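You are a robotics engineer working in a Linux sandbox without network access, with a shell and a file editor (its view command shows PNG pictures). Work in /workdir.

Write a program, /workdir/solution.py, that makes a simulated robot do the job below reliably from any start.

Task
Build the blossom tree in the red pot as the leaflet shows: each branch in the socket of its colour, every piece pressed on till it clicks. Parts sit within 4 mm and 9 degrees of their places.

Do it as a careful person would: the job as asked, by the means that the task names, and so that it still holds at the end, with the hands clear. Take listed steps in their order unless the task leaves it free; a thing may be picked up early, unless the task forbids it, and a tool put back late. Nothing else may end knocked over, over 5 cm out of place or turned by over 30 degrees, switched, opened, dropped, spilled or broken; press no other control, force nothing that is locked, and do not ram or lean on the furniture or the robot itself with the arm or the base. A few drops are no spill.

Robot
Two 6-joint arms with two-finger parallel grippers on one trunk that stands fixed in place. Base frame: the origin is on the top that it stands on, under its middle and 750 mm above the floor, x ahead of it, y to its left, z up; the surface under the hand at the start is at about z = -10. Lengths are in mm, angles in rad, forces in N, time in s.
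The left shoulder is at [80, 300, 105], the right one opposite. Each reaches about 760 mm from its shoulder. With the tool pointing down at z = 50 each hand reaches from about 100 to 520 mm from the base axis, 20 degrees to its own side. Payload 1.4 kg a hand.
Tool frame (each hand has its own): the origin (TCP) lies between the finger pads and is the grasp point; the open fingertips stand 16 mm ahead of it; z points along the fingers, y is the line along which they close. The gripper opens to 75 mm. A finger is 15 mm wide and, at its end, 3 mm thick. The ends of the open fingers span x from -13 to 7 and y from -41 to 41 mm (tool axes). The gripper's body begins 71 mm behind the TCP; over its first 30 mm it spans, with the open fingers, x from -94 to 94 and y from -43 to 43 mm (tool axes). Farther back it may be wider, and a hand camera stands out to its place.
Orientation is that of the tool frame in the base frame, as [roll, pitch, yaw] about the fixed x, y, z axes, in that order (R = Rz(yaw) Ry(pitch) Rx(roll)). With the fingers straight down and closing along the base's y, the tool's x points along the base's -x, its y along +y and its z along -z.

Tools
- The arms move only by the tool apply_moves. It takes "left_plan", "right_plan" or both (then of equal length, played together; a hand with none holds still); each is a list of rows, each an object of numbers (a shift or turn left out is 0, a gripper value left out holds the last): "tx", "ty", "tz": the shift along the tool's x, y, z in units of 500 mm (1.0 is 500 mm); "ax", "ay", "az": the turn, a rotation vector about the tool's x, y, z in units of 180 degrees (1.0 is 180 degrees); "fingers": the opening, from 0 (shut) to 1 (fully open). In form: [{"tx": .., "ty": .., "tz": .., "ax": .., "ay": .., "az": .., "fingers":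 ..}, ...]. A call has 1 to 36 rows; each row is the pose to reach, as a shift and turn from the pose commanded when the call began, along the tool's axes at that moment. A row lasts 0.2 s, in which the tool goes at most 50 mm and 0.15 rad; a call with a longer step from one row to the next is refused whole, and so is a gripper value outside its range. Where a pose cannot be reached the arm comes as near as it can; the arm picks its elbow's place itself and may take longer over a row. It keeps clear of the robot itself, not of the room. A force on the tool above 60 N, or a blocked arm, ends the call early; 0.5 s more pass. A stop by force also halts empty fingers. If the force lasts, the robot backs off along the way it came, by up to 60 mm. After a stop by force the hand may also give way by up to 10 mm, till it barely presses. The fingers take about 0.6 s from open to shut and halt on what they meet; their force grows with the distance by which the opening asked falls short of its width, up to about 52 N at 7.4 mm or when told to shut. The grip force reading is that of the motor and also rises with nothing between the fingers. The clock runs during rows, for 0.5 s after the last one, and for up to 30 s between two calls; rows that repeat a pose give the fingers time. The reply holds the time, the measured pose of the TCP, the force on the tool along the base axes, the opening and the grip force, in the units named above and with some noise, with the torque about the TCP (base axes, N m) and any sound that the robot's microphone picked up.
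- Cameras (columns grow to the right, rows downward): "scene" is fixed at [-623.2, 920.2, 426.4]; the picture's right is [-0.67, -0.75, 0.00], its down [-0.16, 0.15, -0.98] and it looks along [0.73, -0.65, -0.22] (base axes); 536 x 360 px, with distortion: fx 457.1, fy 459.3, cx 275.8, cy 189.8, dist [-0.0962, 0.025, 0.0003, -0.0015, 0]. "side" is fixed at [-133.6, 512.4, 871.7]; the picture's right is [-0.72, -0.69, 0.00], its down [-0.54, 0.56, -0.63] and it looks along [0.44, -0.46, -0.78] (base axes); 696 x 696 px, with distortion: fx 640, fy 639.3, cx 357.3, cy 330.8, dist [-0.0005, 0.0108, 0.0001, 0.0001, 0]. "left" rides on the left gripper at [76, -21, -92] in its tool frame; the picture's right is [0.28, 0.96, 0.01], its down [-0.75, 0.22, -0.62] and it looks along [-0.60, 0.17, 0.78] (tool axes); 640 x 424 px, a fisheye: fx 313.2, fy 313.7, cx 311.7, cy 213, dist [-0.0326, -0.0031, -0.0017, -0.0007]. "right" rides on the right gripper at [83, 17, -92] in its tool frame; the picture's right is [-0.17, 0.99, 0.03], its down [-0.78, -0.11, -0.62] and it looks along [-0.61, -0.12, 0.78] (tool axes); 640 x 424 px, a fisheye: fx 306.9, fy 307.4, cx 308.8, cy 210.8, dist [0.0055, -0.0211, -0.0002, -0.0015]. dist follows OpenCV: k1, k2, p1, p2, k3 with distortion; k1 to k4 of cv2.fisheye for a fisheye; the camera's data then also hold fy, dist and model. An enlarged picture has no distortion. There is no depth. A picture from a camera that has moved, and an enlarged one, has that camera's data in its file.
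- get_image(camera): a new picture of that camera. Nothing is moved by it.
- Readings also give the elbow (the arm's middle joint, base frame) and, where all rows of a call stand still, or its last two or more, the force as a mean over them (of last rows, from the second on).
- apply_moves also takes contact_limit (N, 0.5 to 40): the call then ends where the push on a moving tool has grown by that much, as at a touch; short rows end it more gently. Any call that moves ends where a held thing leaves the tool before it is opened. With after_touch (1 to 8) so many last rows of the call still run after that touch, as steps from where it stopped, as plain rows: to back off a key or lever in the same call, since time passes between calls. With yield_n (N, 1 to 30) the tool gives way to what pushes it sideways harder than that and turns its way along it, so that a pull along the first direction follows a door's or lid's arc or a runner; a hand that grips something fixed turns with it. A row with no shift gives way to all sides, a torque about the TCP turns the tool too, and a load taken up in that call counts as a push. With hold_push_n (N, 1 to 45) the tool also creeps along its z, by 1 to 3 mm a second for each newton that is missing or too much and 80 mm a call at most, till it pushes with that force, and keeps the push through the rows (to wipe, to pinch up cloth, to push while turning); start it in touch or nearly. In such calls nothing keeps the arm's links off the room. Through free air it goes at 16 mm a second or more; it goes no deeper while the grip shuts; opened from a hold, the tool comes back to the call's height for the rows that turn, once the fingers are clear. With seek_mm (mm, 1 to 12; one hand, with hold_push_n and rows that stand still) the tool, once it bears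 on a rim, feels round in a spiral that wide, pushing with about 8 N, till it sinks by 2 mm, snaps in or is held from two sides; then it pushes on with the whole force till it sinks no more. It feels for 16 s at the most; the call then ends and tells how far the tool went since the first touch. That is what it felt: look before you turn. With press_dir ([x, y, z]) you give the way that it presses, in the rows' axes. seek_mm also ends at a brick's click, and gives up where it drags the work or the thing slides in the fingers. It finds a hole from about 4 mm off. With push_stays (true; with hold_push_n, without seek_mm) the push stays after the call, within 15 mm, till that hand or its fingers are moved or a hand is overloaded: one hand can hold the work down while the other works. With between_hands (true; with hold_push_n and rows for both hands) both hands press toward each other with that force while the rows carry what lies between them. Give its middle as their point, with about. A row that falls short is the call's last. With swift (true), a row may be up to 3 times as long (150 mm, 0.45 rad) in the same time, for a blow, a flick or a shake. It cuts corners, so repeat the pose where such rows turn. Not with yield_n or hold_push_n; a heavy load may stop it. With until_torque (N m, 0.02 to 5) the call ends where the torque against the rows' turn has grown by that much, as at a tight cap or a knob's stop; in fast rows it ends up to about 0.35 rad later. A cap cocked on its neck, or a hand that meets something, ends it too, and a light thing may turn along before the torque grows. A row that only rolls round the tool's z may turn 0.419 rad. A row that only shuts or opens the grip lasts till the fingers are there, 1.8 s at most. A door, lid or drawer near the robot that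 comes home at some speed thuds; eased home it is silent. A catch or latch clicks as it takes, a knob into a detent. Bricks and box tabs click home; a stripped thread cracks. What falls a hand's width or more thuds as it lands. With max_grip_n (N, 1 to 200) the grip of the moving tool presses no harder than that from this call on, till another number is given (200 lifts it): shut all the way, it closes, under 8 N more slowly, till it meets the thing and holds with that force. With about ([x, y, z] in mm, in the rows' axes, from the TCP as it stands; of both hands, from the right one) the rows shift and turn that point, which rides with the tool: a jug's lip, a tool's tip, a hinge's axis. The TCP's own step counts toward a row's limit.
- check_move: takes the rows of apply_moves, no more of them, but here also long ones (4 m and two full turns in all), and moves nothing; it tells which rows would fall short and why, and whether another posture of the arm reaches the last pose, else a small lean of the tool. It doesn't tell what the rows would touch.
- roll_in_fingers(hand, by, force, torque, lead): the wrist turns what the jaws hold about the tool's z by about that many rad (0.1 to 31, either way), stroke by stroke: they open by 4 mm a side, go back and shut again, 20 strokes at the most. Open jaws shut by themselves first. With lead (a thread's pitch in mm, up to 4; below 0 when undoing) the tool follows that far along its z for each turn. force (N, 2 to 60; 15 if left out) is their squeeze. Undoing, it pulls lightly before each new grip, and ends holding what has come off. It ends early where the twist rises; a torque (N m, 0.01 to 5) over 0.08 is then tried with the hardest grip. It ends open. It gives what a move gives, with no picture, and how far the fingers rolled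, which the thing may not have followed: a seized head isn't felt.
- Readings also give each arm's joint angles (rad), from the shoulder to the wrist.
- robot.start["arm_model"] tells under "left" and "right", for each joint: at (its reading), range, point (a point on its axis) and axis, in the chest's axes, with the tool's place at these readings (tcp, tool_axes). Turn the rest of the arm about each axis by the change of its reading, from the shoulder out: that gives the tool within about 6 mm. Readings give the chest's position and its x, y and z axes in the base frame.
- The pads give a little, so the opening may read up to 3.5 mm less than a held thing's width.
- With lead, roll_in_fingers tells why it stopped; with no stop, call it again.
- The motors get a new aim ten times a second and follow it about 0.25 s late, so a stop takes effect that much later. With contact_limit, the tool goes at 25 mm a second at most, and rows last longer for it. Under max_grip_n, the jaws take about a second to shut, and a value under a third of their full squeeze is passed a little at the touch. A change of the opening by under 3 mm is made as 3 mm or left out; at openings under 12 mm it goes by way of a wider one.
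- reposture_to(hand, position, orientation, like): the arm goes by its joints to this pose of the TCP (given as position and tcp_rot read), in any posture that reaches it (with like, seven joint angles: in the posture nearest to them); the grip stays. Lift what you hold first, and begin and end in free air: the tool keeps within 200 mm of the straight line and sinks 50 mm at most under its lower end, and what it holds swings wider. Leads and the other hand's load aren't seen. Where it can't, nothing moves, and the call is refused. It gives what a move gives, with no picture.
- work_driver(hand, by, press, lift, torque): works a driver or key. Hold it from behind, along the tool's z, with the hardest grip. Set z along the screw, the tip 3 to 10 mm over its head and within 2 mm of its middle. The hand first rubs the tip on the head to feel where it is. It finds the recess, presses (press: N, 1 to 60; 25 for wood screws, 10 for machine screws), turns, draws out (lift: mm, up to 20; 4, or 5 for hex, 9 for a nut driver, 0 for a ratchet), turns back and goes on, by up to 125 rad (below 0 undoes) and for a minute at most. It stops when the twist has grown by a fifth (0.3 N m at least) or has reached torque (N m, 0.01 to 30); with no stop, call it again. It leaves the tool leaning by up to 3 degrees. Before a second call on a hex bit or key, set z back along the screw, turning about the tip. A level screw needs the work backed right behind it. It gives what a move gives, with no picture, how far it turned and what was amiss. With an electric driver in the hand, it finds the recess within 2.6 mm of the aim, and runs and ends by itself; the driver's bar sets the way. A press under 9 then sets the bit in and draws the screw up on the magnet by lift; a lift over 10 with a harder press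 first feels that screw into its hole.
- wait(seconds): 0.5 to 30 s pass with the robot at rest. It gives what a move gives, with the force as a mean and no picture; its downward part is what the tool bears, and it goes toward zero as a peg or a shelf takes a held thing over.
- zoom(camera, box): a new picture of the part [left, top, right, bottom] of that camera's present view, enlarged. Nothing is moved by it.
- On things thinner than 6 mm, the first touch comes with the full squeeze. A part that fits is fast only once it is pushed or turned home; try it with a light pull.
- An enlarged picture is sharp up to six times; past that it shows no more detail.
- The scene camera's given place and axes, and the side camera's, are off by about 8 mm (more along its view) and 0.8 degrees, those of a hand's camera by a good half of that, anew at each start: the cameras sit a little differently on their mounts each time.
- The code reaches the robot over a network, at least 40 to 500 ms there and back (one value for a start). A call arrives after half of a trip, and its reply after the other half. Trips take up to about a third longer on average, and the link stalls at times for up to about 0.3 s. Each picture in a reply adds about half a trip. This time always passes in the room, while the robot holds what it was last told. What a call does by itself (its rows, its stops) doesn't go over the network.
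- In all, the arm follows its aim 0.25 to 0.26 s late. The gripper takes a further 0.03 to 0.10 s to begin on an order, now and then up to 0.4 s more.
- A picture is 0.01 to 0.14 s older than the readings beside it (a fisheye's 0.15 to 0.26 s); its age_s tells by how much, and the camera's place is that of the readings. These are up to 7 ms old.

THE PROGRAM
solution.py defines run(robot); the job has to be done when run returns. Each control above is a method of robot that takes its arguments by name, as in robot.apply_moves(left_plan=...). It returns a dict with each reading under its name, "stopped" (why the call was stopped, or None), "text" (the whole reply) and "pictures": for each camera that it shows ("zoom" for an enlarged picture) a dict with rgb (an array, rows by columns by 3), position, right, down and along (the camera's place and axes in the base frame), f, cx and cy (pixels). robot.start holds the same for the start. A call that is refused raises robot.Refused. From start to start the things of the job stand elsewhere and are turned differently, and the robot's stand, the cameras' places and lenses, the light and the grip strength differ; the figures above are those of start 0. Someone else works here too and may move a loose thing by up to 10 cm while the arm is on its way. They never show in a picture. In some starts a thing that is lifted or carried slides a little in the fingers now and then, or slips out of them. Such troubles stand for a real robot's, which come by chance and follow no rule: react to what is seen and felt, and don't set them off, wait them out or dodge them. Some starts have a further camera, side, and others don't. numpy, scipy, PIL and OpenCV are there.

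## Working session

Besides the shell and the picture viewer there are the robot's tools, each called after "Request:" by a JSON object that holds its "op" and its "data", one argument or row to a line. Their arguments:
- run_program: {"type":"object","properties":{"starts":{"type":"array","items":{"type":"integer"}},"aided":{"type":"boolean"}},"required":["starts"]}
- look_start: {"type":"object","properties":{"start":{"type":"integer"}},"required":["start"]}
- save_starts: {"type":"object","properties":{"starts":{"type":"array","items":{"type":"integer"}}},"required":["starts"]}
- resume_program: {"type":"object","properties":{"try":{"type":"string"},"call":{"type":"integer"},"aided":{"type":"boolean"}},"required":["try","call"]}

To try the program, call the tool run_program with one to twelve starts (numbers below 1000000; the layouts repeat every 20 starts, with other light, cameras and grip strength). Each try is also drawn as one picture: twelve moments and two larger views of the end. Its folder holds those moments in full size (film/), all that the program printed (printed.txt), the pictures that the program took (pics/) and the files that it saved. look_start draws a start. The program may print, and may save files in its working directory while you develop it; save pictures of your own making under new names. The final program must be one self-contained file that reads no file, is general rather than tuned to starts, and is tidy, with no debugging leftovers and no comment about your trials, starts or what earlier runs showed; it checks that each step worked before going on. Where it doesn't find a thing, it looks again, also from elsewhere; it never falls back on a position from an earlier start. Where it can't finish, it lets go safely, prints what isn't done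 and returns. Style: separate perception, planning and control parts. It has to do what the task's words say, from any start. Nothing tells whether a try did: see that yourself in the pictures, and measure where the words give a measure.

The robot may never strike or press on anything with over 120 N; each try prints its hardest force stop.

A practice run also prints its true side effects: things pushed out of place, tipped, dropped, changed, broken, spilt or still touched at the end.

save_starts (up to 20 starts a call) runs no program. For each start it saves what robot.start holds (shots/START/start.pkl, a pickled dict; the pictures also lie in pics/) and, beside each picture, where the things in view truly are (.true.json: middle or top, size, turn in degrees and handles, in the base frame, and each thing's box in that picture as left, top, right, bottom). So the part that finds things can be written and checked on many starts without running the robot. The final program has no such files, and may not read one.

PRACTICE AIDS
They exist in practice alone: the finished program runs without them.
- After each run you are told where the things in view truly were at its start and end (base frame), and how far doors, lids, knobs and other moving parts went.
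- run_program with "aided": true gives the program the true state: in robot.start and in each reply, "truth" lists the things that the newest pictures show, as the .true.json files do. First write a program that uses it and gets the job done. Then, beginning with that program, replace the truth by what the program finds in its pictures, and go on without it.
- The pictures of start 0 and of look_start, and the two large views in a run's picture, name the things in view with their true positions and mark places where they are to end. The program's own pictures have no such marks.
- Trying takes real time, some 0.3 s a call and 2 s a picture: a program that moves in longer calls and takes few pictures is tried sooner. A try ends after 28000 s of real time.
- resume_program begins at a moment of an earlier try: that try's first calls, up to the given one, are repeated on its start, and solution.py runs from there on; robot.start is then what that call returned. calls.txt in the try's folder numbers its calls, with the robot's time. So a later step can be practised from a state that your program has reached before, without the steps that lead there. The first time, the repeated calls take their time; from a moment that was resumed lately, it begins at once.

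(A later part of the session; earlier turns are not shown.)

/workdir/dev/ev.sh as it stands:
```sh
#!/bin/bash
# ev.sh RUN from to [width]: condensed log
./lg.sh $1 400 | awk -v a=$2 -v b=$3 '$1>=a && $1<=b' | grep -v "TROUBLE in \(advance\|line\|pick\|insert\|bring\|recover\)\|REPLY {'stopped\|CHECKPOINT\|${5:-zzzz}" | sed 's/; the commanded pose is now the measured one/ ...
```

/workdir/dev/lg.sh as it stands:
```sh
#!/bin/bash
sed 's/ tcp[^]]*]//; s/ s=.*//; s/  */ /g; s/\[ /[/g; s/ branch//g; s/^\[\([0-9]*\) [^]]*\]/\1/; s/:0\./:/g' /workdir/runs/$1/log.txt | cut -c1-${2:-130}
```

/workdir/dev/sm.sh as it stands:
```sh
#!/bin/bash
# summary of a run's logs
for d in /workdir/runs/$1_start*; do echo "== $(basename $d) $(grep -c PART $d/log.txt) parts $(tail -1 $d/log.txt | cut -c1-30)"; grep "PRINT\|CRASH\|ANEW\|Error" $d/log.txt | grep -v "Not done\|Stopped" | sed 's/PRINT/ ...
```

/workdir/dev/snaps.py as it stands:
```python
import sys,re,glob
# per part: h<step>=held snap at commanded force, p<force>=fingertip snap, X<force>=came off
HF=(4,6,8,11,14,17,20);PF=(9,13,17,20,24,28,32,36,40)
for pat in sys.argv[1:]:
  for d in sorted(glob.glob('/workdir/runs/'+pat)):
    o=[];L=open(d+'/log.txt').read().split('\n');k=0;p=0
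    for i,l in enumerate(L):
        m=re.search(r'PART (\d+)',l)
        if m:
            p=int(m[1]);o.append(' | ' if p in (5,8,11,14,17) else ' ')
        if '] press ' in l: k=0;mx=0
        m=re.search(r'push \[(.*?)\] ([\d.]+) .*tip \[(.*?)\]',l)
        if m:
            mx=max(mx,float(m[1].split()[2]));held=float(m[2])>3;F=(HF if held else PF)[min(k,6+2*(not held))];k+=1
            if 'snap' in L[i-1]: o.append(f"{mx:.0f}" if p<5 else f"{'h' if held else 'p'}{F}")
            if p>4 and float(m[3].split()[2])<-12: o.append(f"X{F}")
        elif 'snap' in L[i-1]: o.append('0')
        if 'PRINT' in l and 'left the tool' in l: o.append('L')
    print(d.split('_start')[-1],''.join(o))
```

Request:
{"op": "run_program", "data": {
  "starts": [52,53,54,55,56,57,58,59,60,61,62,63]
}}

```text
start 52: the program ran to its end; ended at 2323 s after 1015 calls; force stops 0; side effects: none; picture: runs/044_start52/film.png
truly, at the start (base frame, mm): tree trunk middle [385.0, 192.0, 74.0], turned -81.0 degrees; red banded branch middle [211.0, 447.0, 31.0], turned -53.0 degrees; blue banded branch middle [324.0, 332.0, 31.0], turned 74.0 degrees; white banded branch middle [302.0, 469.0, 31.0], turned -129.0 degrees; green banded branch middle [231.0, 324.0, 30.0], turned 147.0 degrees; yellow blossom middle [433.0, -140.0, 11.0], turned -94.0 degrees; yellow blossom middle [389.0, -192.0, 11.0], turned -84.0 degrees; yellow blossom middle [321.0, -203.0, 11.0], turned -76.0 degrees; yellow blossom middle [419.0, -75.0, 11.0], turned -93.0 degrees; green leaf sprig middle [382.0, -236.0, 11.0], turned -86.0 degrees; yellow blossom middle [310.0, -155.0, 11.0], turned -81.0 degrees; yellow blossom middle [325.0, -317.0, 11.0], turned -84.0 degrees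; green leaf sprig middle [319.0, -266.0, 11.0], turned -68.0 degrees; yellow blossom middle [375.0, -143.0, 11.0], turned -82.0 degrees; yellow blossom middle [433.0, -260.0, 11.0], turned -88.0 degrees; green leaf sprig middle [401.0, -301.0, 11.0], turned -76.0 degrees
truly, at the end (base frame, mm): tree trunk middle [261.0, 142.0, 95.0], turned -91.0 degrees; red banded branch middle [217.0, 72.0, 93.0], turned -93.0 degrees; blue banded branch middle [225.0, 212.0, 103.0], turned -91.0 degrees; white banded branch middle [309.0, 92.0, 118.0], turned -92.0 degrees; green banded branch middle [309.0, 187.0, 128.0], turned -91.0 degrees; yellow blossom middle [341.0, 217.0, 159.0], turned -103.0 degrees; yellow blossom middle [200.0, 201.0, 139.0], turned -45.0 degrees; yellow blossom middle [240.0, 58.0, 129.0], turned -86.0 degrees; yellow blossom middle [292.0, 208.0, 165.0], turned -103.0 degrees; green leaf sprig middle [328.0, 168.0, 153.0], turned -163.0 degrees; yellow blossom middle [191.0, 26.0, 123.0], turned -83.0 degrees; yellow blossom middle [286.0, -9.0, 2.0], turned 24.0 degrees; green leaf sprig middle [192.0, 84.0, 117.0], turned -12.0 degrees; yellow blossom middle [343.0, 60.0, 149.0], turned -8.0 degrees; yellow blossom middle [328.0, 110.0, 155.0], turned -8.0 degrees; green leaf sprig middle [291.0, 70.0, 143.0], turned -10.0 degrees

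start 53: the program ran to its end; ended at 1634 s after 718 calls; force stops 0; side effects: none; picture: runs/044_start53/film.png
truly, at the start (base frame, mm): tree trunk middle [383.0, 175.0, 73.0], turned -85.0 degrees; red banded branch middle [234.0, 447.0, 32.0], turned -57.0 degrees; blue banded branch middle [332.0, 322.0, 32.0], turned 70.0 degrees; white banded branch middle [321.0, 461.0, 32.0], turned -133.0 degrees; green banded branch middle [244.0, 322.0, 32.0], turned 143.0 degrees; yellow blossom middle [286.0, -121.0, 14.0], turned -89.0 degrees; yellow blossom middle [294.0, -218.0, 14.0], turned -82.0 degrees; yellow blossom middle [397.0, -163.0, 14.0], turned -89.0 degrees; yellow blossom middle [360.0, -311.0, 14.0], turned -98.0 degrees; green leaf sprig middle [350.0, -267.0, 14.0], turned -82.0 degrees; yellow blossom middle [283.0, -167.0, 14.0], turned -85.0 degrees; yellow blossom middle [337.0, -179.0, 14.0], turned -80.0 degrees; green leaf sprig middle [398.0, -275.0, 14.0], turned -85.0 degrees; yellow blossom middle [347.0, -221.0, 14.0], turned -83.0 degrees; yellow blossom middle [328.0, -101.0, 14.0], turned -73.0 degrees; green leaf sprig middle [397.0, -224.0, 14.0], turned -73.0 degrees
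truly, at the end (base frame, mm): tree trunk middle [300.0, 107.0, 93.0], turned -86.0 degrees; red banded branch middle [265.0, 37.0, 91.0], turned -87.0 degrees; blue banded branch middle [259.0, 169.0, 100.0], turned -86.0 degrees; white banded branch middle [350.0, 64.0, 115.0], turned -87.0 degrees; green banded branch middle [341.0, 154.0, 125.0], turned -86.0 degrees; yellow blossom middle [323.0, 172.0, 159.0], turned -99.0 degrees; yellow blossom middle [245.0, -9.0, 120.0], turned -3.0 degrees; yellow blossom middle [293.0, 82.0, 159.0], turned 12.0 degrees; yellow blossom middle [237.0, 157.0, 135.0], turned -25.0 degrees; green leaf sprig middle [281.0, 183.0, 124.0], turned -9.0 degrees; yellow blossom middle [235.0, 210.0, 129.0], turned -54.0 degrees; yellow blossom middle [385.0, 37.0, 144.0], turned -33.0 degrees; green leaf sprig middle [335.0, 42.0, 139.0], turned -3.0 degrees; yellow blossom middle [366.0, 83.0, 150.0], turned -77.0 degrees; yellow blossom middle [369.0, 185.0, 153.0], turned -100.0 degrees; green leaf sprig middle [361.0, 137.0, 148.0], turned -25.0 degrees

start 54: the program ran to its end; ended at 1878 s after 797 calls; force stops 0; side effects: none; picture: runs/044_start54/film.png
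truly, at the start (base frame, mm): tree trunk middle [397.0, 119.0, 78.0], turned -93.0 degrees; red banded branch middle [282.0, 406.0, 35.0], turned -65.0 degrees; blue banded branch middle [368.0, 269.0, 35.0], turned 62.0 degrees; white banded branch middle [376.0, 408.0, 35.0], turned -141.0 degrees; green banded branch middle [275.0, 281.0, 35.0], turned 135.0 degrees; yellow blossom middle [311.0, -262.0, 16.0], turned -77.0 degrees; yellow blossom middle [228.0, -323.0, 16.0], turned -79.0 degrees; yellow blossom middle [305.0, -215.0, 16.0], turned -95.0 degrees; yellow blossom middle [295.0, -387.0, 16.0], turned -103.0 degrees; green leaf sprig middle [256.0, -214.0, 16.0], turned -90.0 degrees; yellow blossom middle [366.0, -268.0, 16.0], turned -96.0 degrees; yellow blossom middle [245.0, -380.0, 16.0], turned -101.0 degrees; green leaf sprig middle [364.0, -196.0, 16.0], turned -90.0 degrees; yellow blossom middle [355.0, -149.0, 16.0], turned -79.0 degrees; yellow blossom middle [251.0, -273.0, 16.0], turned -98.0 degrees; green leaf sprig middle [339.0, -339.0, 16.0], turned -88.0 degrees
truly, at the end (base frame, mm): tree trunk middle [277.0, 120.0, 99.0], turned -97.0 degrees; red banded branch middle [226.0, 55.0, 97.0], turned -99.0 degrees; blue banded branch middle [248.0, 194.0, 107.0], turned -97.0 degrees; white banded branch middle [320.0, 66.0, 123.0], turned -98.0 degrees; green banded branch middle [330.0, 161.0, 133.0], turned -97.0 degrees; yellow blossom middle [265.0, 97.0, 169.0], turned -3.0 degrees; yellow blossom middle [248.0, 39.0, 134.0], turned 60.0 degrees; yellow blossom middle [365.0, 187.0, 164.0], turned -78.0 degrees; yellow blossom middle [341.0, 82.0, 160.0], turned -89.0 degrees; green leaf sprig middle [203.0, 70.0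, 122.0], turned -15.0 degrees; yellow blossom middle [268.0, 145.0, 181.0], turned 0.0 degrees; yellow blossom middle [195.0, 12.0, 128.0], turned 16.0 degrees; green leaf sprig middle [347.0, 140.0, 158.0], turned -107.0 degrees; yellow blossom middle [314.0, 184.0, 170.0], turned -33.0 degrees; yellow blossom middle [222.0, 186.0, 144.0], turned -109.0 degrees; green leaf sprig middle [274.0, 204.0, 132.0], turned -6.0 degrees

start 55: the program ran to its end; ended at 2070 s after 788 calls; force stops 0; side effects: none; picture: runs/044_start55/film.png
truly, at the start (base frame, mm): tree trunk middle [379.0, 181.0, 81.0], turned -82.0 degrees; red banded branch middle [211.0, 441.0, 39.0], turned -54.0 degrees; blue banded branch middle [320.0, 323.0, 39.0], turned 73.0 degrees; white banded branch middle [300.0, 461.0, 39.0], turned -130.0 degrees; green banded branch middle [229.0, 317.0, 38.0], turned 146.0 degrees; yellow blossom middle [419.0, -145.0, 20.0], turned -84.0 degrees; yellow blossom middle [410.0, -100.0, 20.0], turned -90.0 degrees; yellow blossom middle [420.0, -195.0, 20.0], turned -79.0 degrees; yellow blossom middle [367.0, -152.0, 20.0], turned -78.0 degrees; green leaf sprig middle [316.0, -318.0, 20.0], turned -97.0 degrees; yellow blossom middle [299.0, -156.0, 20.0], turned -84.0 degrees; yellow blossom middle [348.0, -205.0, 20.0], turned -66.0 degrees; green leaf sprig middle [374.0, -306.0, 20.0], turned -66.0 degrees; yellow blossom middle [301.0, -230.0, 20.0], turned -86.0 degrees; yellow blossom middle [431.0, -258.0, 20.0], turned -86.0 degrees; green leaf sprig middle [324.0, -272.0, 20.0], turned -78.0 degrees
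truly, at the end (base frame, mm): tree trunk middle [270.0, 177.0, 101.0], turned -96.0 degrees; red banded branch middle [222.0, 113.0, 99.0], turned -97.0 degrees; blue banded branch middle [240.0, 248.0, 109.0], turned -96.0 degrees; white banded branch middle [313.0, 125.0, 124.0], turned -97.0 degrees; green banded branch middle [320.0, 218.0, 134.0], turned -96.0 degrees; yellow blossom middle [260.0, 201.0, 181.0], turned -44.0 degrees; yellow blossom middle [305.0, 239.0, 170.0], turned -46.0 degrees; yellow blossom middle [259.0, 154.0, 170.0], turned -74.0 degrees; yellow blossom middle [354.0, 244.0, 164.0], turned -5.0 degrees; green leaf sprig middle [198.0, 127.0, 123.0], turned -59.0 degrees; yellow blossom middle [224.0, 294.0, 139.0], turned -50.0 degrees; yellow blossom middle [333.0, 141.0, 160.0], turned -16.0 degrees; green leaf sprig middle [337.0, 197.0, 158.0], turned -109.0 degrees; yellow blossom middle [243.0, 98.0, 135.0], turned -14.0 degrees; yellow blossom middle [343.0, 91.0, 154.0], turned -14.0 degrees; green leaf sprig middle [294.0, 105.0, 148.0], turned -16.0 degrees

start 56: the program ran to its end; ended at 1564 s after 713 calls; force stops 0; side effects: none; picture: runs/044_start56/film.png
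truly, at the start (base frame, mm): tree trunk middle [383.0, 197.0, 80.0], turned -80.0 degrees; red banded branch middle [208.0, 452.0, 38.0], turned -52.0 degrees; blue banded branch middle [319.0, 337.0, 38.0], turned 75.0 degrees; white banded branch middle [295.0, 475.0, 38.0], turned -128.0 degrees; green banded branch middle [230.0, 329.0, 38.0], turned 148.0 degrees; yellow blossom middle [326.0, -189.0, 20.0], turned -69.0 degrees; yellow blossom middle [340.0, -264.0, 20.0], turned -85.0 degrees; yellow blossom middle [429.0, -142.0, 20.0], turned -67.0 degrees; yellow blossom middle [408.0, -293.0, 20.0], turned -98.0 degrees; green leaf sprig middle [432.0, -194.0, 20.0], turned -84.0 degrees; yellow blossom middle [306.0, -100.0, 20.0], turned -80.0 degrees; yellow blossom middle [379.0, -186.0, 20.0], turned -73.0 degrees; green leaf sprig middle [332.0, -310.0, 20.0], turned -85.0 degrees; yellow blossom middle [399.0, -79.0, 20.0], turned -69.0 degrees; yellow blossom middle [448.0, -242.0, 20.0], turned -89.0 degrees; green leaf sprig middle [364.0, -129.0, 20.0], turned -76.0 degrees
truly, at the end (base frame, mm): tree trunk middle [266.0, 161.0, 100.0], turned -85.0 degrees; red banded branch middle [231.0, 90.0, 98.0], turned -86.0 degrees; blue banded branch middle [223.0, 224.0, 108.0], turned -85.0 degrees; white banded branch middle [318.0, 119.0, 123.0], turned -86.0 degrees; green banded branch middle [306.0, 211.0, 132.0], turned -85.0 degrees; yellow blossom middle [212.0, 43.0, 128.0], turned -79.0 degrees; yellow blossom middle [255.0, 79.0, 133.0], turned -2.0 degrees; yellow blossom middle [252.0, 183.0, 179.0], turned -6.0 degrees; yellow blossom middle [334.0, 139.0, 158.0], turned -1.0 degrees; green leaf sprig middle [327.0, 194.0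, 156.0], turned -50.0 degrees; yellow blossom middle [198.0, 265.0, 137.0], turned -53.0 degrees; yellow blossom middle [354.0, 92.0, 152.0], turned -34.0 degrees; green leaf sprig middle [206.0, 99.0, 122.0], turned 29.0 degrees; yellow blossom middle [334.0, 242.0, 162.0], turned -98.0 degrees; yellow blossom middle [260.0, 137.0, 167.0], turned 11.0 degrees; green leaf sprig middle [303.0, 96.0, 147.0], turned -3.0 degrees

start 57: the program ran to its end; ended at 2008 s after 886 calls; force stops 0; side effects: none; picture: runs/044_start57/film.png
truly, at the start (base frame, mm): tree trunk middle [368.0, 191.0, 76.0], turned -82.0 degrees; red banded branch middle [200.0, 450.0, 34.0], turned -54.0 degrees; blue banded branch middle [309.0, 332.0, 34.0], turned 73.0 degrees; white banded branch middle [289.0, 470.0, 34.0], turned -130.0 degrees; green banded branch middle [218.0, 326.0, 34.0], turned 147.0 degrees; yellow blossom middle [417.0, -184.0, 15.0], turned -66.0 degrees; yellow blossom middle [351.0, -201.0, 15.0], turned -82.0 degrees; yellow blossom middle [348.0, -156.0, 15.0], turned -95.0 degrees; yellow blossom middle [393.0, -124.0, 15.0], turned -94.0 degrees; green leaf sprig middle [283.0, -88.0, 15.0], turned -76.0 degrees; yellow blossom middle [291.0, -219.0, 15.0], turned -92.0 degrees; yellow blossom middle [301.0, -316.0, 15.0], turned -85.0 degrees; green leaf sprig middle [370.0, -252.0, 15.0], turned -89.0 degrees; yellow blossom middle [384.0, -76.0, 15.0], turned -80.0 degrees; yellow blossom middle [416.0, -258.0, 15.0], turned -86.0 degrees; green leaf sprig middle [299.0, -156.0, 15.0], turned -92.0 degrees
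truly, at the end (base frame, mm): tree trunk middle [252.0, 175.0, 96.0], turned -99.0 degrees; red banded branch middle [200.0, 113.0, 95.0], turned -100.0 degrees; blue banded branch middle [226.0, 248.0, 104.0], turned -99.0 degrees; white banded branch middle [292.0, 120.0, 120.0], turned -101.0 degrees; green banded branch middle [305.0, 213.0, 129.0], turned -99.0 degrees; yellow blossom middle [244.0, 200.0, 177.0], turned -20.0 degrees; yellow blossom middle [321.0, 84.0, 150.0], turned -91.0 degrees; yellow blossom middle [340.0, 238.0, 159.0], turned -49.0 degrees; yellow blossom middle [290.0, 236.0, 165.0], turned -80.0 degrees; green leaf sprig middle [252.0, 257.0, 128.0], turned -70.0 degrees; yellow blossom middle [313.0, 136.0, 155.0], turned -17.0 degrees; yellow blossom middle [221.0, 97.0, 130.0], turned -17.0 degrees; green leaf sprig middle [272.0, 102.0, 144.0], turned -16.0 degrees; yellow blossom middle [201.0, 241.0, 140.0], turned -69.0 degrees; yellow blossom middle [240.0, 152.0, 165.0], turned -2.0 degrees; green leaf sprig middle [321.0, 192.0, 154.0], turned -80.0 degrees

start 58: the program ran to its end; ended at 1576 s after 652 calls; force stops 0; side effects: none; picture: runs/044_start58/film.png
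truly, at the start (base frame, mm): tree trunk middle [376.0, 220.0, 75.0], turned -77.0 degrees; red banded branch middle [189.0, 467.0, 34.0], turned -49.0 degrees; blue banded branch middle [305.0, 357.0, 34.0], turned 78.0 degrees; white banded branch middle [274.0, 493.0, 33.0], turned -125.0 degrees; green banded branch middle [216.0, 345.0, 33.0], turned 151.0 degrees; yellow blossom middle [315.0, -70.0, 15.0], turned -72.0 degrees; yellow blossom middle [382.0, -161.0, 15.0], turned -75.0 degrees; yellow blossom middle [382.0, -114.0, 15.0], turned -90.0 degrees; yellow blossom middle [405.0, -267.0, 15.0], turned -67.0 degrees; green leaf sprig middle [362.0, -276.0, 15.0], turned -68.0 degrees; yellow blossom middle [335.0, -112.0, 15.0], turned -93.0 degrees; yellow blossom middle [428.0, -150.0, 15.0], turned -66.0 degrees; green leaf sprig middle [335.0, -240.0, 15.0], turned -64.0 degrees; yellow blossom middle [345.0, -188.0, 15.0], turned -81.0 degrees; yellow blossom middle [453.0, -235.0, 15.0], turned -81.0 degrees; green leaf sprig middle [430.0, -48.0, 15.0], turned -65.0 degrees
truly, at the end (base frame, mm): tree trunk middle [268.0, 153.0, 95.0], turned -92.0 degrees; red banded branch middle [225.0, 87.0, 93.0], turned -94.0 degrees; blue banded branch middle [234.0, 220.0, 102.0], turned -92.0 degrees; white banded branch middle [313.0, 105.0, 118.0], turned -93.0 degrees; green banded branch middle [314.0, 196.0, 127.0], turned -92.0 degrees; yellow blossom middle [214.0, 264.0, 132.0], turned -63.0 degrees; yellow blossom middle [332.0, 122.0, 152.0], turned -42.0 degrees; yellow blossom middle [345.0, 224.0, 156.0], turned -27.0 degrees; yellow blossom middle [199.0, 44.0, 122.0], turned 18.0 degrees; green leaf sprig middle [296.0, 84.0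, 141.0], turned -11.0 degrees; yellow blossom middle [345.0, 74.0, 147.0], turned -8.0 degrees; yellow blossom middle [256.0, 176.0, 173.0], turned 2.0 degrees; green leaf sprig middle [201.0, 99.0, 116.0], turned -86.0 degrees; yellow blossom middle [246.0, 73.0, 128.0], turned -10.0 degrees; yellow blossom middle [259.0, 129.0, 162.0], turned -70.0 degrees; green leaf sprig middle [257.0, 232.0, 126.0], turned -63.0 degrees

start 59: the program ran to its end; ended at 2460 s after 857 calls; force stops 0; side effects: none; picture: runs/044_start59/film.png
truly, at the start (base frame, mm): tree trunk middle [418.0, 78.0, 72.0], turned -101.0 degrees; red banded branch middle [349.0, 380.0, 32.0], turned -73.0 degrees; blue banded branch middle [409.0, 233.0, 32.0], turned 54.0 degrees; white banded branch middle [436.0, 369.0, 31.0], turned -149.0 degrees; green banded branch middle [324.0, 257.0, 31.0], turned 127.0 degrees; yellow blossom middle [248.0, -174.0, 14.0], turned -102.0 degrees; yellow blossom middle [199.0, -331.0, 14.0], turned -114.0 degrees; yellow blossom middle [336.0, -292.0, 14.0], turned -101.0 degrees; yellow blossom middle [240.0, -396.0, 14.0], turned -108.0 degrees; green leaf sprig middle [272.0, -295.0, 14.0], turned -104.0 degrees; yellow blossom middle [290.0, -193.0, 14.0], turned -111.0 degrees; yellow blossom middle [188.0, -374.0, 14.0], turned -110.0 degrees; green leaf sprig middle [288.0, -245.0, 14.0], turned -109.0 degrees; yellow blossom middle [337.0, -202.0, 14.0], turned -114.0 degrees; yellow blossom middle [331.0, -245.0, 14.0], turned -101.0 degrees; green leaf sprig middle [237.0, -224.0, 14.0], turned -115.0 degrees
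truly, at the end (base frame, mm): tree trunk middle [291.0, 41.0, 92.0], turned -92.0 degrees; red banded branch middle [249.0, -24.0, 90.0], turned -92.0 degrees; blue banded branch middle [257.0, 107.0, 99.0], turned -91.0 degrees; white banded branch middle [336.0, -6.0, 114.0], turned -92.0 degrees; green banded branch middle [336.0, 85.0, 123.0], turned -91.0 degrees; yellow blossom middle [368.0, -36.0, 143.0], turned -38.0 degrees; yellow blossom middle [225.0, -67.0, 119.0], turned -113.0 degrees; yellow blossom middle [354.0, 12.0, 148.0], turned -116.0 degrees; yellow blossom middle [234.0, 97.0, 134.0], turned -59.0 degrees; green leaf sprig middle [226.0, -13.0, 113.0], turned -84.0 degrees; yellow blossom middle [366.0, 112.0, 152.0], turned -102.0 degrees; yellow blossom middle [271.0, -37.0, 124.0], turned 22.0 degrees; green leaf sprig middle [354.0, 66.0, 147.0], turned -102.0 degrees; yellow blossom middle [282.0, 18.0, 158.0], turned -69.0 degrees; yellow blossom middle [319.0, 104.0, 158.0], turned -135.0 degrees; green leaf sprig middle [280.0, 119.0, 122.0], turned -49.0 degrees

start 60: the program ran to its end; ended at 1890 s after 717 calls; force stops 0; side effects: none; picture: runs/044_start60/film.png
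truly, at the start (base frame, mm): tree trunk middle [414.0, 143.0, 73.0], turned -88.0 degrees; red banded branch middle [276.0, 419.0, 30.0], turned -60.0 degrees; blue banded branch middle [373.0, 289.0, 30.0], turned 67.0 degrees; white banded branch middle [369.0, 429.0, 30.0], turned -136.0 degrees; green banded branch middle [280.0, 294.0, 30.0], turned 140.0 degrees; yellow blossom middle [305.0, -120.0, 11.0], turned -82.0 degrees; yellow blossom middle [405.0, -253.0, 11.0], turned -94.0 degrees; yellow blossom middle [298.0, -240.0, 11.0], turned -99.0 degrees; yellow blossom middle [371.0, -357.0, 11.0], turned -71.0 degrees; green leaf sprig middle [280.0, -304.0, 11.0], turned -97.0 degrees; yellow blossom middle [414.0, -118.0, 11.0], turned -102.0 degrees; yellow blossom middle [305.0, -185.0, 11.0], turned -88.0 degrees; green leaf sprig middle [330.0, -307.0, 11.0], turned -79.0 degrees; yellow blossom middle [342.0, -247.0, 11.0], turned -94.0 degrees; yellow blossom middle [426.0, -294.0, 11.0], turned -78.0 degrees; green leaf sprig middle [352.0, -183.0, 11.0], turned -91.0 degrees
truly, at the end (base frame, mm): tree trunk middle [287.0, 130.0, 94.0], turned -81.0 degrees; red banded branch middle [257.0, 54.0, 92.0], turned -82.0 degrees; blue banded branch middle [238.0, 192.0, 102.0], turned -80.0 degrees; white banded branch middle [344.0, 91.0, 118.0], turned -82.0 degrees; green banded branch middle [325.0, 185.0, 128.0], turned -80.0 degrees; yellow blossom middle [209.0, 233.0, 133.0], turned -79.0 degrees; yellow blossom middle [383.0, 65.0, 149.0], turned -70.0 degrees; yellow blossom middle [282.0, 45.0, 129.0], turned 3.0 degrees; yellow blossom middle [240.0, 4.0, 123.0], turned -1.0 degrees; green leaf sprig middle [230.0, 61.0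, 117.0], turned 32.0 degrees; yellow blossom middle [352.0, 220.0, 158.0], turned -60.0 degrees; yellow blossom middle [359.0, 112.0, 154.0], turned 2.0 degrees; green leaf sprig middle [330.0, 66.0, 143.0], turned -30.0 degrees; yellow blossom middle [216.0, 177.0, 139.0], turned -19.0 degrees; yellow blossom middle [283.0, 104.0, 164.0], turned 13.0 degrees; green leaf sprig middle [348.0, 169.0, 152.0], turned -61.0 degrees

start 61: the program ran to its end; ended at 1732 s after 753 calls; force stops 0; side effects: none; picture: runs/044_start61/film.png
truly, at the start (base frame, mm): tree trunk middle [419.0, 71.0, 82.0], turned -96.0 degrees; red banded branch middle [317.0, 362.0, 39.0], turned -68.0 degrees; blue banded branch middle [397.0, 221.0, 39.0], turned 59.0 degrees; white banded branch middle [411.0, 360.0, 39.0], turned -144.0 degrees; green banded branch middle [304.0, 238.0, 39.0], turned 132.0 degrees; yellow blossom middle [358.0, -258.0, 20.0], turned -97.0 degrees; yellow blossom middle [234.0, -361.0, 20.0], turned -104.0 degrees; yellow blossom middle [234.0, -314.0, 20.0], turned -82.0 degrees; yellow blossom middle [302.0, -423.0, 20.0], turned -78.0 degrees; green leaf sprig middle [345.0, -387.0, 20.0], turned -104.0 degrees; yellow blossom middle [300.0, -309.0, 20.0], turned -108.0 degrees; yellow blossom middle [250.0, -420.0, 20.0], turned -96.0 degrees; green leaf sprig middle [262.0, -236.0, 20.0], turned -106.0 degrees; yellow blossom middle [383.0, -212.0, 20.0], turned -82.0 degrees; yellow blossom middle [357.0, -321.0, 20.0], turned -111.0 degrees; green leaf sprig middle [309.0, -259.0, 20.0], turned -101.0 degrees
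truly, at the end (base frame, mm): tree trunk middle [281.0, 55.0, 103.0], turned -97.0 degrees; red banded branch middle [230.0, -10.0, 102.0], turned -99.0 degrees; blue banded branch middle [252.0, 129.0, 111.0], turned -97.0 degrees; white banded branch middle [325.0, 0.0, 127.0], turned -98.0 degrees; green banded branch middle [334.0, 96.0, 137.0], turned -97.0 degrees; yellow blossom middle [270.0, 31.0, 174.0], turned 0.0 degrees; yellow blossom middle [252.0, -27.0, 138.0], turned 15.0 degrees; yellow blossom middle [272.0, 80.0, 186.0], turned -75.0 degrees; yellow blossom middle [236.0, 176.0, 142.0], turned 9.0 degrees; green leaf sprig middle [305.0, -20.0, 152.0], turned -88.0 degrees; yellow blossom middle [346.0, 17.0, 164.0], turned -89.0 degrees; yellow blossom middle [199.0, -53.0, 132.0], turned -15.0 degrees; green leaf sprig middle [207.0, 4.0, 126.0], turned -90.0 degrees; yellow blossom middle [369.0, 122.0, 168.0], turned -92.0 degrees; yellow blossom middle [356.0, -36.0, 158.0], turned -118.0 degrees; green leaf sprig middle [278.0, 139.0, 136.0], turned -6.0 degrees

start 62: the program ran to its end; ended at 2305 s after 907 calls; force stops 0; side effects: the hand isn't clear of bt trunk; picture: runs/044_start62/film.png
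truly, at the start (base frame, mm): tree trunk middle [390.0, 158.0, 73.0], turned -84.0 degrees; red banded branch middle [236.0, 427.0, 33.0], turned -56.0 degrees; blue banded branch middle [335.0, 304.0, 33.0], turned 71.0 degrees; white banded branch middle [322.0, 442.0, 33.0], turned -132.0 degrees; green banded branch middle [248.0, 302.0, 33.0], turned 144.0 degrees; yellow blossom middle [360.0, -236.0, 15.0], turned -92.0 degrees; yellow blossom middle [293.0, -287.0, 15.0], turned -82.0 degrees; yellow blossom middle [352.0, -168.0, 15.0], turned -71.0 degrees; yellow blossom middle [414.0, -216.0, 15.0], turned -100.0 degrees; green leaf sprig middle [378.0, -325.0, 15.0], turned -85.0 degrees; yellow blossom middle [302.0, -179.0, 15.0], turned -83.0 degrees; yellow blossom middle [304.0, -232.0, 15.0], turned -77.0 degrees; green leaf sprig middle [288.0, -129.0, 15.0], turned -77.0 degrees; yellow blossom middle [413.0, -169.0, 15.0], turned -91.0 degrees; yellow blossom middle [414.0, -296.0, 15.0], turned -73.0 degrees; green leaf sprig middle [300.0, -352.0, 15.0], turned -74.0 degrees
truly, at the end (base frame, mm): tree trunk middle [272.0, 154.0, 93.0], turned -88.0 degrees; red banded branch middle [236.0, 86.0, 91.0], turned -89.0 degrees; blue banded branch middle [234.0, 217.0, 100.0], turned -88.0 degrees; white banded branch middle [321.0, 110.0, 115.0], turned -88.0 degrees; green banded branch middle [314.0, 200.0, 124.0], turned -88.0 degrees; yellow blossom middle [337.0, 129.0, 149.0], turned -4.0 degrees; yellow blossom middle [326.0, 217.0, 6.0], turned -117.0 degrees; yellow blossom middle [352.0, -168.0, 15.0], turned -71.0 degrees; yellow blossom middle [414.0, -216.0, 15.0], turned -100.0 degrees; green leaf sprig middle [212.0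, 96.0, 114.0], turned 69.0 degrees; yellow blossom middle [212.0, 206.0, 135.0], turned 20.0 degrees; yellow blossom middle [258.0, 75.0, 125.0], turned -7.0 degrees; green leaf sprig middle [256.0, 231.0, 123.0], turned -134.0 degrees; yellow blossom middle [413.0, -169.0, 15.0], turned -91.0 degrees; yellow blossom middle [355.0, 83.0, 144.0], turned -5.0 degrees; green leaf sprig middle [239.0, 145.0, 47.0], turned 159.0 degrees

start 63: the program ran to its end; ended at 1696 s after 777 calls; force stops 0; side effects: none; picture: runs/044_start63/film.png
truly, at the start (base frame, mm): tree trunk middle [403.0, 156.0, 78.0], turned -85.0 degrees; red banded branch middle [253.0, 427.0, 37.0], turned -57.0 degrees; blue banded branch middle [352.0, 302.0, 37.0], turned 70.0 degrees; white banded branch middle [341.0, 441.0, 37.0], turned -133.0 degrees; green banded branch middle [263.0, 302.0, 37.0], turned 143.0 degrees; yellow blossom middle [299.0, -133.0, 19.0], turned -85.0 degrees; yellow blossom middle [424.0, -170.0, 19.0], turned -76.0 degrees; yellow blossom middle [363.0, -187.0, 19.0], turned -93.0 degrees; yellow blossom middle [373.0, -352.0, 19.0], turned -76.0 degrees; green leaf sprig middle [344.0, -122.0, 19.0], turned -95.0 degrees; yellow blossom middle [313.0, -177.0, 19.0], turned -94.0 degrees; yellow blossom middle [362.0, -242.0, 19.0], turned -96.0 degrees; green leaf sprig middle [303.0, -338.0, 19.0], turned -92.0 degrees; yellow blossom middle [393.0, -134.0, 19.0], turned -74.0 degrees; yellow blossom middle [416.0, -303.0, 19.0], turned -101.0 degrees; green leaf sprig middle [313.0, -233.0, 19.0], turned -81.0 degrees
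truly, at the end (base frame, mm): tree trunk middle [297.0, 129.0, 98.0], turned -93.0 degrees; red banded branch middle [254.0, 63.0, 96.0], turned -94.0 degrees; blue banded branch middle [264.0, 196.0, 106.0], turned -92.0 degrees; white banded branch middle [343.0, 80.0, 121.0], turned -94.0 degrees; green banded branch middle [344.0, 172.0, 130.0], turned -93.0 degrees; yellow blossom middle [245.0, 240.0, 135.0], turned 45.0 degrees; yellow blossom middle [376.0, 199.0, 160.0], turned -62.0 degrees; yellow blossom middle [374.0, 49.0, 150.0], turned -9.0 degrees; yellow blossom middle [275.0, 49.0, 131.0], turned -13.0 degrees; green leaf sprig middle [287.0, 208.0, 129.0], turned -106.0 degrees; yellow blossom middle [240.0, 186.0, 141.0], turned -60.0 degrees; yellow blossom middle [361.0, 97.0, 156.0], turned -10.0 degrees; green leaf sprig middle [230.0, 75.0, 120.0], turned 49.0 degrees; yellow blossom middle [328.0, 192.0, 165.0], turned -32.0 degrees; yellow blossom middle [288.0, 105.0, 165.0], turned 5.0 degrees; green leaf sprig middle [362.0, 153.0, 154.0], turned -55.0 degrees
```

```bash
cd /workdir/dev; ./sm.sh 044 150 12; sed -i 's/^HF=.*;PF/HF=(4,6,8,8,8,8,8);PF/' snaps.py; python3 snaps.py "044_*"
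```

```text
== 044_start52 20 parts [1015 2322s 2204] end
282  blossom on the red (left): the blossom is not where it was
294  blossom on the red (left): there is too little room to grip the blossom
676  blossom on the trunk (left): there is too little room to grip the blossom
676  blossom on the trunk (left): no blossom can be gripped
688  blossom on the trunk (left): there is too little room to grip the blossom
688  blossom on the trunk (left): no blossom can be gripped
700  blossom on the trunk (left): there is too little room to grip the blossom
700  blossom on the trunk (left): no blossom can be gripped
712  blossom on the trunk (left): there is too little room to grip the blossom
712  blossom on the trunk (left): the blossom on the trunk (left) could not be fitted
712  blossom on the trunk (left): no blossom can be gripped
724  blossom on the trunk (left): there is too little room to grip the blossom
== 044_start53 19 parts [718 1634s 1765] end
== 044_start54 19 parts [797 1878s 1924] end
128  blue: the blue does not go on
== 044_start55 19 parts [788 2070s 2254] end
== 044_start56 19 parts [713 1564s 1623] end
== 044_start57 19 parts [886 2008s 2239] end
513  sprig on the white (right): the right hand has no free way
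== 044_start58 19 parts [652 1576s 1626] end
== 044_start59 20 parts [857 2459s 2413] end
857 CRASH Traceback (most recent call last):
== 044_start60 19 parts [717 1890s 1910] end
494  blossom on the white (tip): the blossom is not where it was
== 044_start61 19 parts [753 1732s 1741] end
713  blossom on the trunk (left): the blossom is not where it was
== 044_start62 16 parts [907 2304s 2453] end
123  blue: the blue or its seat is not where it should be
171  blue: the blue was not found
340  sprig on the red (right): the sprig or its seat is not where it should be
475  blossom on the red (left): the blossom or its seat is not where it should be
907  sprig on the green (right): no sprig can be gripped
907 CRASH Traceback (most recent call last):
== 044_start63 19 parts [777 1696s 1774] end
542  sprig on the green (right): the sprig is not where it was
52  16 10 20 16 18 | h4 h4 h6 | h4 h4 h4 | h4 h4 h4 | h6 h4 h6 | h6 
53  8 19 21 19 13 | h4 h6 p9 | h6 p9 h8 | h4 p9 h8 | h4 h8 h6 | p9 h8
54  9 33 30 23 33 | h6 h4 h6 | h6 h8 p9 | p9 h8 p13 | p9 h6 h8 | h6 h6
55  10 13 18 19 19 | p20 h8 h8 | p28 h8 h8 | p20 h8 p9 | p17 h8 h8 | h8 p9
56  20 32 33 31 32 | p13 h4 h4 | h8 h4 h4 | p9 h4 h4 | p13 h4 h4 | h4 h4
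57  9 32 38 34 30 | h6 p20 p13 | h6 p17 p20 | h4 p20 p28X28 | h8 p17 p20 | p17 p24
58  16 11 13 10 13 | h8 h6 h6 | h6 h4 h6 | h8 h4 h4 | h6 h8 h6 | h4 h6
59  27 32 38 31 32 | h8 p17 p13 | p9 p17 p17 | p9 p17 p13 | h6 p9 p13 | p9 
60  30 18 20 19 19 | h4 h8 h8 | h8 h8 h6 | h8 h8 h6 | p9 h8 h8 | h8 p9
61  11 32 33 25 25 | h4 h4 h8 | h4 p9 h8 | h4 p9 h8 | h6 p9 h8 | h8 h6
62  12 12 13 11 10 | X8p13 X8p17 p17 | p9 p13 p9 | p9 p17 p17 | 
63  16 19 21 20 20 | h6 h6 h8 | h6 p13 h8 | h6 p13 h8 | h6 p9 p13 | p9 p13
```

```bash
cd /workdir/dev; grep -A25 CRASH ../runs/044_start59/log.txt | cut -c1-160 | tail -22; grep -A40 CRASH ../runs/044_start62/log.txt | cut -c1-160 | tail -12; ./ev.sh 044_start59 835 857 130 | head -40
```

```text
  File "/workdir/dev/core.py", line 2460, in run
    builder.build()
    ~~~~~~~~~~~~~^^
  File "/workdir/dev/core.py", line 2441, in build
    self.mount(self.todo[0])
    ~~~~~~~~~~^^^^^^^^^^^^^^
  File "/workdir/dev/dbg.py", line 137, in mount
    save(str(19-len(s.todo)),b=s,crew=s.crew);log('PART',19-len(s.todo),part.name);return mo(s,part)
                                                                                          ~~^^^^^^^^
  File "/workdir/dev/core.py", line 2433, in mount
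    return self.advance(part)
           ~~~~~~~~~~~~^^^^^^
  File "/workdir/dev/dbg.py", line 86, in g
    try: r=f(s,*a,**k)
           ~^^^^^^^^^^
  File "/workdir/dev/core.py", line 2378, in advance
    hand = self.holding(part) or self.fetch(part)
                                 ~~~~~~~~~~^^^^^^
  File "/workdir/dev/core.py", line 2368, in fetch
    hand = self.choose_flower(part)
  File "/workdir/dev/core.py", line 2343, in choose_flower
    part.thing = next(flower for flower in part.choices if flower.holder is None)
           ~^^^^^^^^^^
  File "/workdir/dev/core.py", line 2378, in advance
    hand = self.holding(part) or self.fetch(part)
                                 ~~~~~~~~~~^^^^^^
  File "/workdir/dev/core.py", line 2368, in fetch
    hand = self.choose_flower(part)
  File "/workdir/dev/core.py", line 2343, in choose_flower
    part.thing = next(flower for flower in part.choices if flower.holder is None)
                 ~~~~^^^^^^^^^^^^^^^^^^^^^^^^^^^^^^^^^^^^^^^^^^^^^^^^^^^^^^^^^^^^
StopIteration

[907 2304s 2453] end
835 feel_down r F[-2 -3 -1] op26.7 g9 off[1. 1.1 3.4 0.3 0. -0.1]
836 line e[-0.8 0.6 0.9] r F[2 0 3] op26.7 g10 off[0.4 0.9 1.4 0.1 0. -0.1]
836 press r [275. 15. 171. 180. 25. -106.] d [0.3 -2.5 -10. ] (7, 0.08) st [0. 0.04 0.03 0.05 -0.01 0. ]
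837 push [-1. -0. 3.] 26.7 off[-0.4 0.3 0.7 -0.2 -0.1 0.2] tip [0.3 -0.9 -0.8] [0. -0.4 0.3] oth 0.8
838 push [-0. 0. 5.] 26.7 off[-0.4 0.2 0.5 -0. 0.3 0.2] tip [0.5 -0.8 -0.9] [-0.3 -0.1 0.3] oth 1.1
839 push [-1. -0. 7.] 26.7 off[-0.7 0.1 0.1 -0.1 0.3 0.2] tip [0.5 -1.2 -1.4] [-0.3 -0.1 0.3] oth 0.6
840 push [-3. -4. -3.] 26.7 off[0.2 0.8 1.4 0.1 -0.1 0.2] tip [0.1 -0.2 -0. ] [0.1 -0.1 0.2] oth 1.0
840 insert DONE off[0.2 0.8 1.4 0.1 -0.1 0.2] False local[6.8 -0. 22.8 179.7 -25. -179.7]
841 grip r F[0 0 1] op41.7 g0 off[0. 0. -0. 0. 0. 0.]
842 line e[0. -1.9 1. ] r F[-1 1 -1] op41.7 g0 off[0. 0. -0. 0. 0. 0.]
844 see 843 right bl:92 pot:1.00 trunk:75 blue:83 white:84 green:74 bl:67 bl:1.00 sprig:88 bl:98 bl:1.00 sprig:87 sprig:92 
844 see 844 left bl:88 trunk:78 red:55 white:67 bl:86 bl:91 bl:89 bl:1.00 sprig:82 
844 watch off[0. -0.2 1.4 0.2 0.2 0.5]
844 release DONE off[0. -0.2 1.4 0.2 0.2 0.5] False local[-4. -23.2 112.8 0.2 0.2 75.5]
846 choose_press 40 right None
848 line e[0.1 -0.3 -0. ] r F[3 2 0] op0.0 g39 off[0. -0.2 1.4 0.2 0.2 0.5]
849 see 849 right bl:93 pot:99 trunk:73 red:58 blue:78 white:83 green:77 bl:85 bl:95 bl:92 sprig:92 sprig:85 sprig:1.00 
849 watch off[-0. -0.2 1.4 0.2 0.2 0.4]
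850 line e[-0.8 0.6 -1.8] r F[1 2 2] op0.0 g40 off[-0. -0.2 1.4 0.2 0.2 0.4]
851 line e[-0.2 0.1 -0.6] r F[0 1 1] op0.0 g40 off[-0. -0.2 1.4 0.2 0.2 0.4]
852 line e[0.3 0.8 1.6] r F[1 2 2] op0.0 g39 off[-0. -0.2 1.4 0.2 0.2 0.4]
852 press r [278. 16. 187. 180. 25. -120.] d [-3.3 -4. -2.9] (7, 0.08) st [0. 0.19 0.15 0.25 -0.02 -0. ]
853 REPLY {'heard': 'snap'}
853 push [-2. -2. 6.] 0.0 off[-0. -0.2 1.4 0.2 0.2 0.4] tip [-0.5 -1. -2.8] [-0.2 0.1 -0. ] oth -1.2
854 push [4. 4. 3.] 0.0 off[-0. -0.2 1.4 0.2 0.2 0.4] tip [-0.2 -1. -0.8] [-0. -0.1 -0.1] oth -0.6
855 line e[-0.2 -0.7 1.8] r F[-2 -2 -2] op0.0 g39 off[-0. -0.2 1.4 0.2 0.2 0.4]
856 line e[-0.7 -1.4 1.3] r F[-1 -1 -3] op0.0 g40 off[-0. -0.2 1.4 0.2 0.2 0.4]
857 see 857 right bl:98 pot:99 trunk:76 red:69 blue:75 white:83 green:84 bl:95 bl:92 sprig:91 sprig:74 sprig:98 
857 watch off[-0.4 0.2 0.8 -0.1 0.2 0.1]
857 push_home DONE off[-0.4 0.2 0.8 -0.1 0.2 0.1] True local[-4.5 -23.5 112.3 -0.1 0.2 75.1]
857 PART 18 bl trunk (left)
857 CRASH Traceback (most recent call last):
857 end
```

```bash
cd /workdir/dev; ./ev.sh 044_start52 276 312 130; echo ......; ./ev.sh 044_start52 648 690 130
```

```text
276 grip r F[2 0 1] op42.3 g0 off[0. 0. -0. -0. 0. 0.]
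277 line e[-0.8 -0.1 -0.6] r F[0 0 -1] op42.3 g0 off[0. 0. -0. -0. 0. 0.]
279 see 278 right sprig:94 pot:87 trunk:73 red:72 blue:77 white:69 
279 see 279 left sprig:90 pot:96 red:73 
279 watch off[0.1 -0.1 0.1 -0.3 -0.4 -0. ]
279 release DONE off[0.1 -0.1 0.1 -0.3 -0.4 -0. ] True local[50.4 -27.6 33. -0.3 -0.4 180. ]
279 PART 6 bl red (left)
279 best_flower right 0.47 [327. -310. 15.]
282 locate 282 right loc bl:00
282 locate 282 right loc bl:00
282 PRINT bl red (left): the bl is not where it was
292 find_flowers 13/13
292 best_flower right 0.47 [343. -244. 15.]
294 locate 294 right loc bl:00
294 locate 294 right loc bl:84
294 PRINT bl red (left): there is too little room to grip the bl
294 best_flower right 0.46 [319. -192. 15.]
296 locate 296 right loc bl:95
297 line e[0.7 -1. -1.1] r F[-1 0 2] op42.3 g0 
298 locate 298 right loc bl:93
299 line e[1.6 -0.4 -0.1] r F[0 0 1] op42.3 g0 
300 line e[0.3 -0. -0.7] r F[2 -1 0] op42.3 g0 
301 grip r F[0 0 0] op24.6 g5 
302 line e[-1.4 -0.4 -1.8] r F[0 0 -1] op24.6 g5 
303 locate 303 right loc bl:96
303 pick DONE False local[7.9 0.2 23.3 156.3 -6.5 -103.4]
303 turn_seat right 0.63
305 bring DONE off[1.1 -1.2 20.5 0.4 -0.1 0.1] False local[7.9 0.2 23.3 156.3 -6.5 -103.4]
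307 see 306 right bl:92 pot:89 trunk:69 red:77 blue:86 white:83 green:92 sprig:96 
307 see 307 left bl:86 red:81 sprig:95 
307 watch off[0.8 -1.2 20.7 0.2 0.1 0.7]
308 line e[-0.4 0.3 -0.6] r F[0 2 2] op24.6 g4 off[-0.4 0.1 12.2 -0.2 0. -0.1]
310 see 309 right bl:92 pot:91 trunk:69 red:72 blue:90 white:78 green:91 sprig:98 
310 see 310 left bl:94 red:75 white:71 sprig:91 
310 watch off[-0.5 0.2 12.4 -0.1 0.1 0.1]
311 feel_down r F[-1 -1 0] op28.4 g11 off[0.1 0.2 3.6 0.2 -0.1 0. ]
312 line e[0.1 0.2 1. ] r F[0 1 0] op28.4 g11 off[0.1 0.2 1.5 -0. -0. 0. ]
312 press r [231. 65. 147. -180. 25. -119.] d [-1.4 -2.2 -11.4] (7, 0.08) st [0. 0.04 0.03 0.05 0. 0. ]
......
648 line e[0.7 1.5 3.7] r F[-2 3 6] op42.3 g0 
649 grip r F[-4 0 4] op24.1 g11 
650 line e[0.3 -3.7 -3. ] r F[-1 0 0] op23.5 g8 
651 locate 651 right loc bl:74
651 locate 651 right loc bl:78
651 pick DONE False local[8.5 -0.2 -0.8 -15.8 26.3 146.7]
651 turn_seat right 0.00
652 bring DONE off[9. 7.7 35.1 132.8 -52.5 -96.5] False local[8.5 -0.2 -0.8 -15.8 26.3 146.7]
653 see 653 right bl:74 
653 watch off[9.1 7.5 35.1 132.5 -52.7 -96.1]
654 line e[-0.7 -0.5 -3.1] r F[0 0 1] op23.5 g8 off[11.7 6.4 25.3 133.8 -52.6 -97.1]
655 see 655 right bl:73 
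655 watch off[11.8 6.3 25.3 133.7 -52.7 -96.8]
656 line e[-0.2 0.1 -1.4] r F[1 1 0] op23.5 g8 off[10.9 6. 25.9 133.3 -52.7 -96.5]
657 feel_down r F[-1 -3 1] op23.5 g7 off[8.1 4.8 22.2 131.4 -53.4 -95.1]
658 line e[1.5 2.7 6.2] r F[0 -1 2] op23.5 g7 off[8. 4.6 22. 131.4 -53.4 -95. ]
659 feel_down r F[-2 -1 2] op23.5 g7 off[7.8 4.2 20.8 131.6 -53.8 -95.1]
660 line e[0.2 -0.2 -0.5] r F[2 2 -1] op23.5 g7 off[10.7 6.6 27.7 133.2 -52.8 -96.4]
661 see 661 right | miss
661 see 661 right | miss
661 see 661 right | miss
661 watch off[10.6 6.4 27.8 133.1 -52.9 -96.3]
662 feel_down r F[-2 -2 1] op23.5 g7 off[9.6 5.5 20.6 132.3 -53.1 -96. ]
663 line e[1.4 2.1 4.8] r F[0 -1 3] op23.5 g7 off[8.5 5.1 20.6 131.7 -53.2 -95.3]
664 feel_down r F[-2 -2 2] op23.5 g7 off[9.6 5.2 19.7 132.1 -53.4 -95.2]
665 line e[-0.2 0.1 -0.7] r F[1 0 -3] op23.5 g7 off[10.9 6. 27.6 133.5 -52.9 -96.7]
666 see 666 right | miss
666 see 666 right | miss
666 see 666 right | miss
666 watch off[11. 6. 28.5 133.4 -53. -96.6]
667 feel_down r F[0 -2 1] op23.5 g7 off[10. 5.8 19.7 132.3 -53.1 -96. ]
668 line e[1.1 2.1 3.5] r F[-1 -2 2] op23.5 g7 off[8.7 5. 19.3 131.9 -53.1 -95.4]
669 feel_down r F[-2 -1 3] op23.5 g7 off[9.5 5.3 18.7 132. -53.1 -95.5]
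669 press r [278. -3. 17. 180. 36. -121.] d [-2. -4. -9.4] (7, 0.08) st [0. 0. 0. 0.01 -0. -0. ]
670 push [-1. -1. 1.] 23.5 off[9.2 5.3 18.5 132.9 -53. -96.1] tip [0.1 0.1 -0.3] [-0.3 0.4 0.1] oth -1.1
671 push [-2. -1. 2.] 23.5 off[8.7 5.2 18.1 132.8 -53. -96.2] tip [0.5 0.5 -0.7] [-0.2 0.4 -0. ] oth -1.1
671 insert DONE off[8.7 5.2 18.1 132.8 -53. -96.2] False local[8.5 -0.2 -0.7 -16. 26.5 146.4]
672 grip r F[-1 -2 0] op42.3 g0 off[0. 0. 0. 0. 0. 0.]
673 line e[-0.2 0.4 1. ] r F[0 0 0] op42.3 g0 off[0. 0. 0. 0. 0. 0.]
674 see 674 right | miss
674 see 674 right | miss
674 see 674 right | miss
674 watch off[0. 0. 0. 0. 0. 0.]
674 release DONE off[0. 0. 0. 0. 0. 0.] False local[280. 0. -6.2 0. 0. -150. ]
674 best_flower left 0.33 [279. -0. 5.]
674 best_flower right 0.40 [279. -0. 5.]
676 locate 676 right loc bl:00
676 locate 676 right loc bl:82
676 PRINT bl trunk (left): there is too little room to grip the bl
676 best_flower right 0.00 None
676 RELAY [200. -40. -4.1]
676 best_flower left 0.00 None
676 best_flower right 0.00 None
676 best_flower left 0.00 None
676 best_flower right 0.00 None
676 PRINT bl trunk (left): no bl can be gripped
686 find_flowers 1/1
686 best_flower left 0.40 [271. -2. 17.]
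686 best_flower right 0.51 [271. -2. 17.]
688 locate 688 right loc bl:00
688 locate 688 right loc bl:81
688 PRINT bl trunk (left): there is too little room to grip the bl
688 best_flower left 0.00 None
688 best_flower right 0.00 None
688 best_flower left 0.00 None
688 best_flower right 0.00 None
688 PRINT bl trunk (left): no bl can be gripped
```

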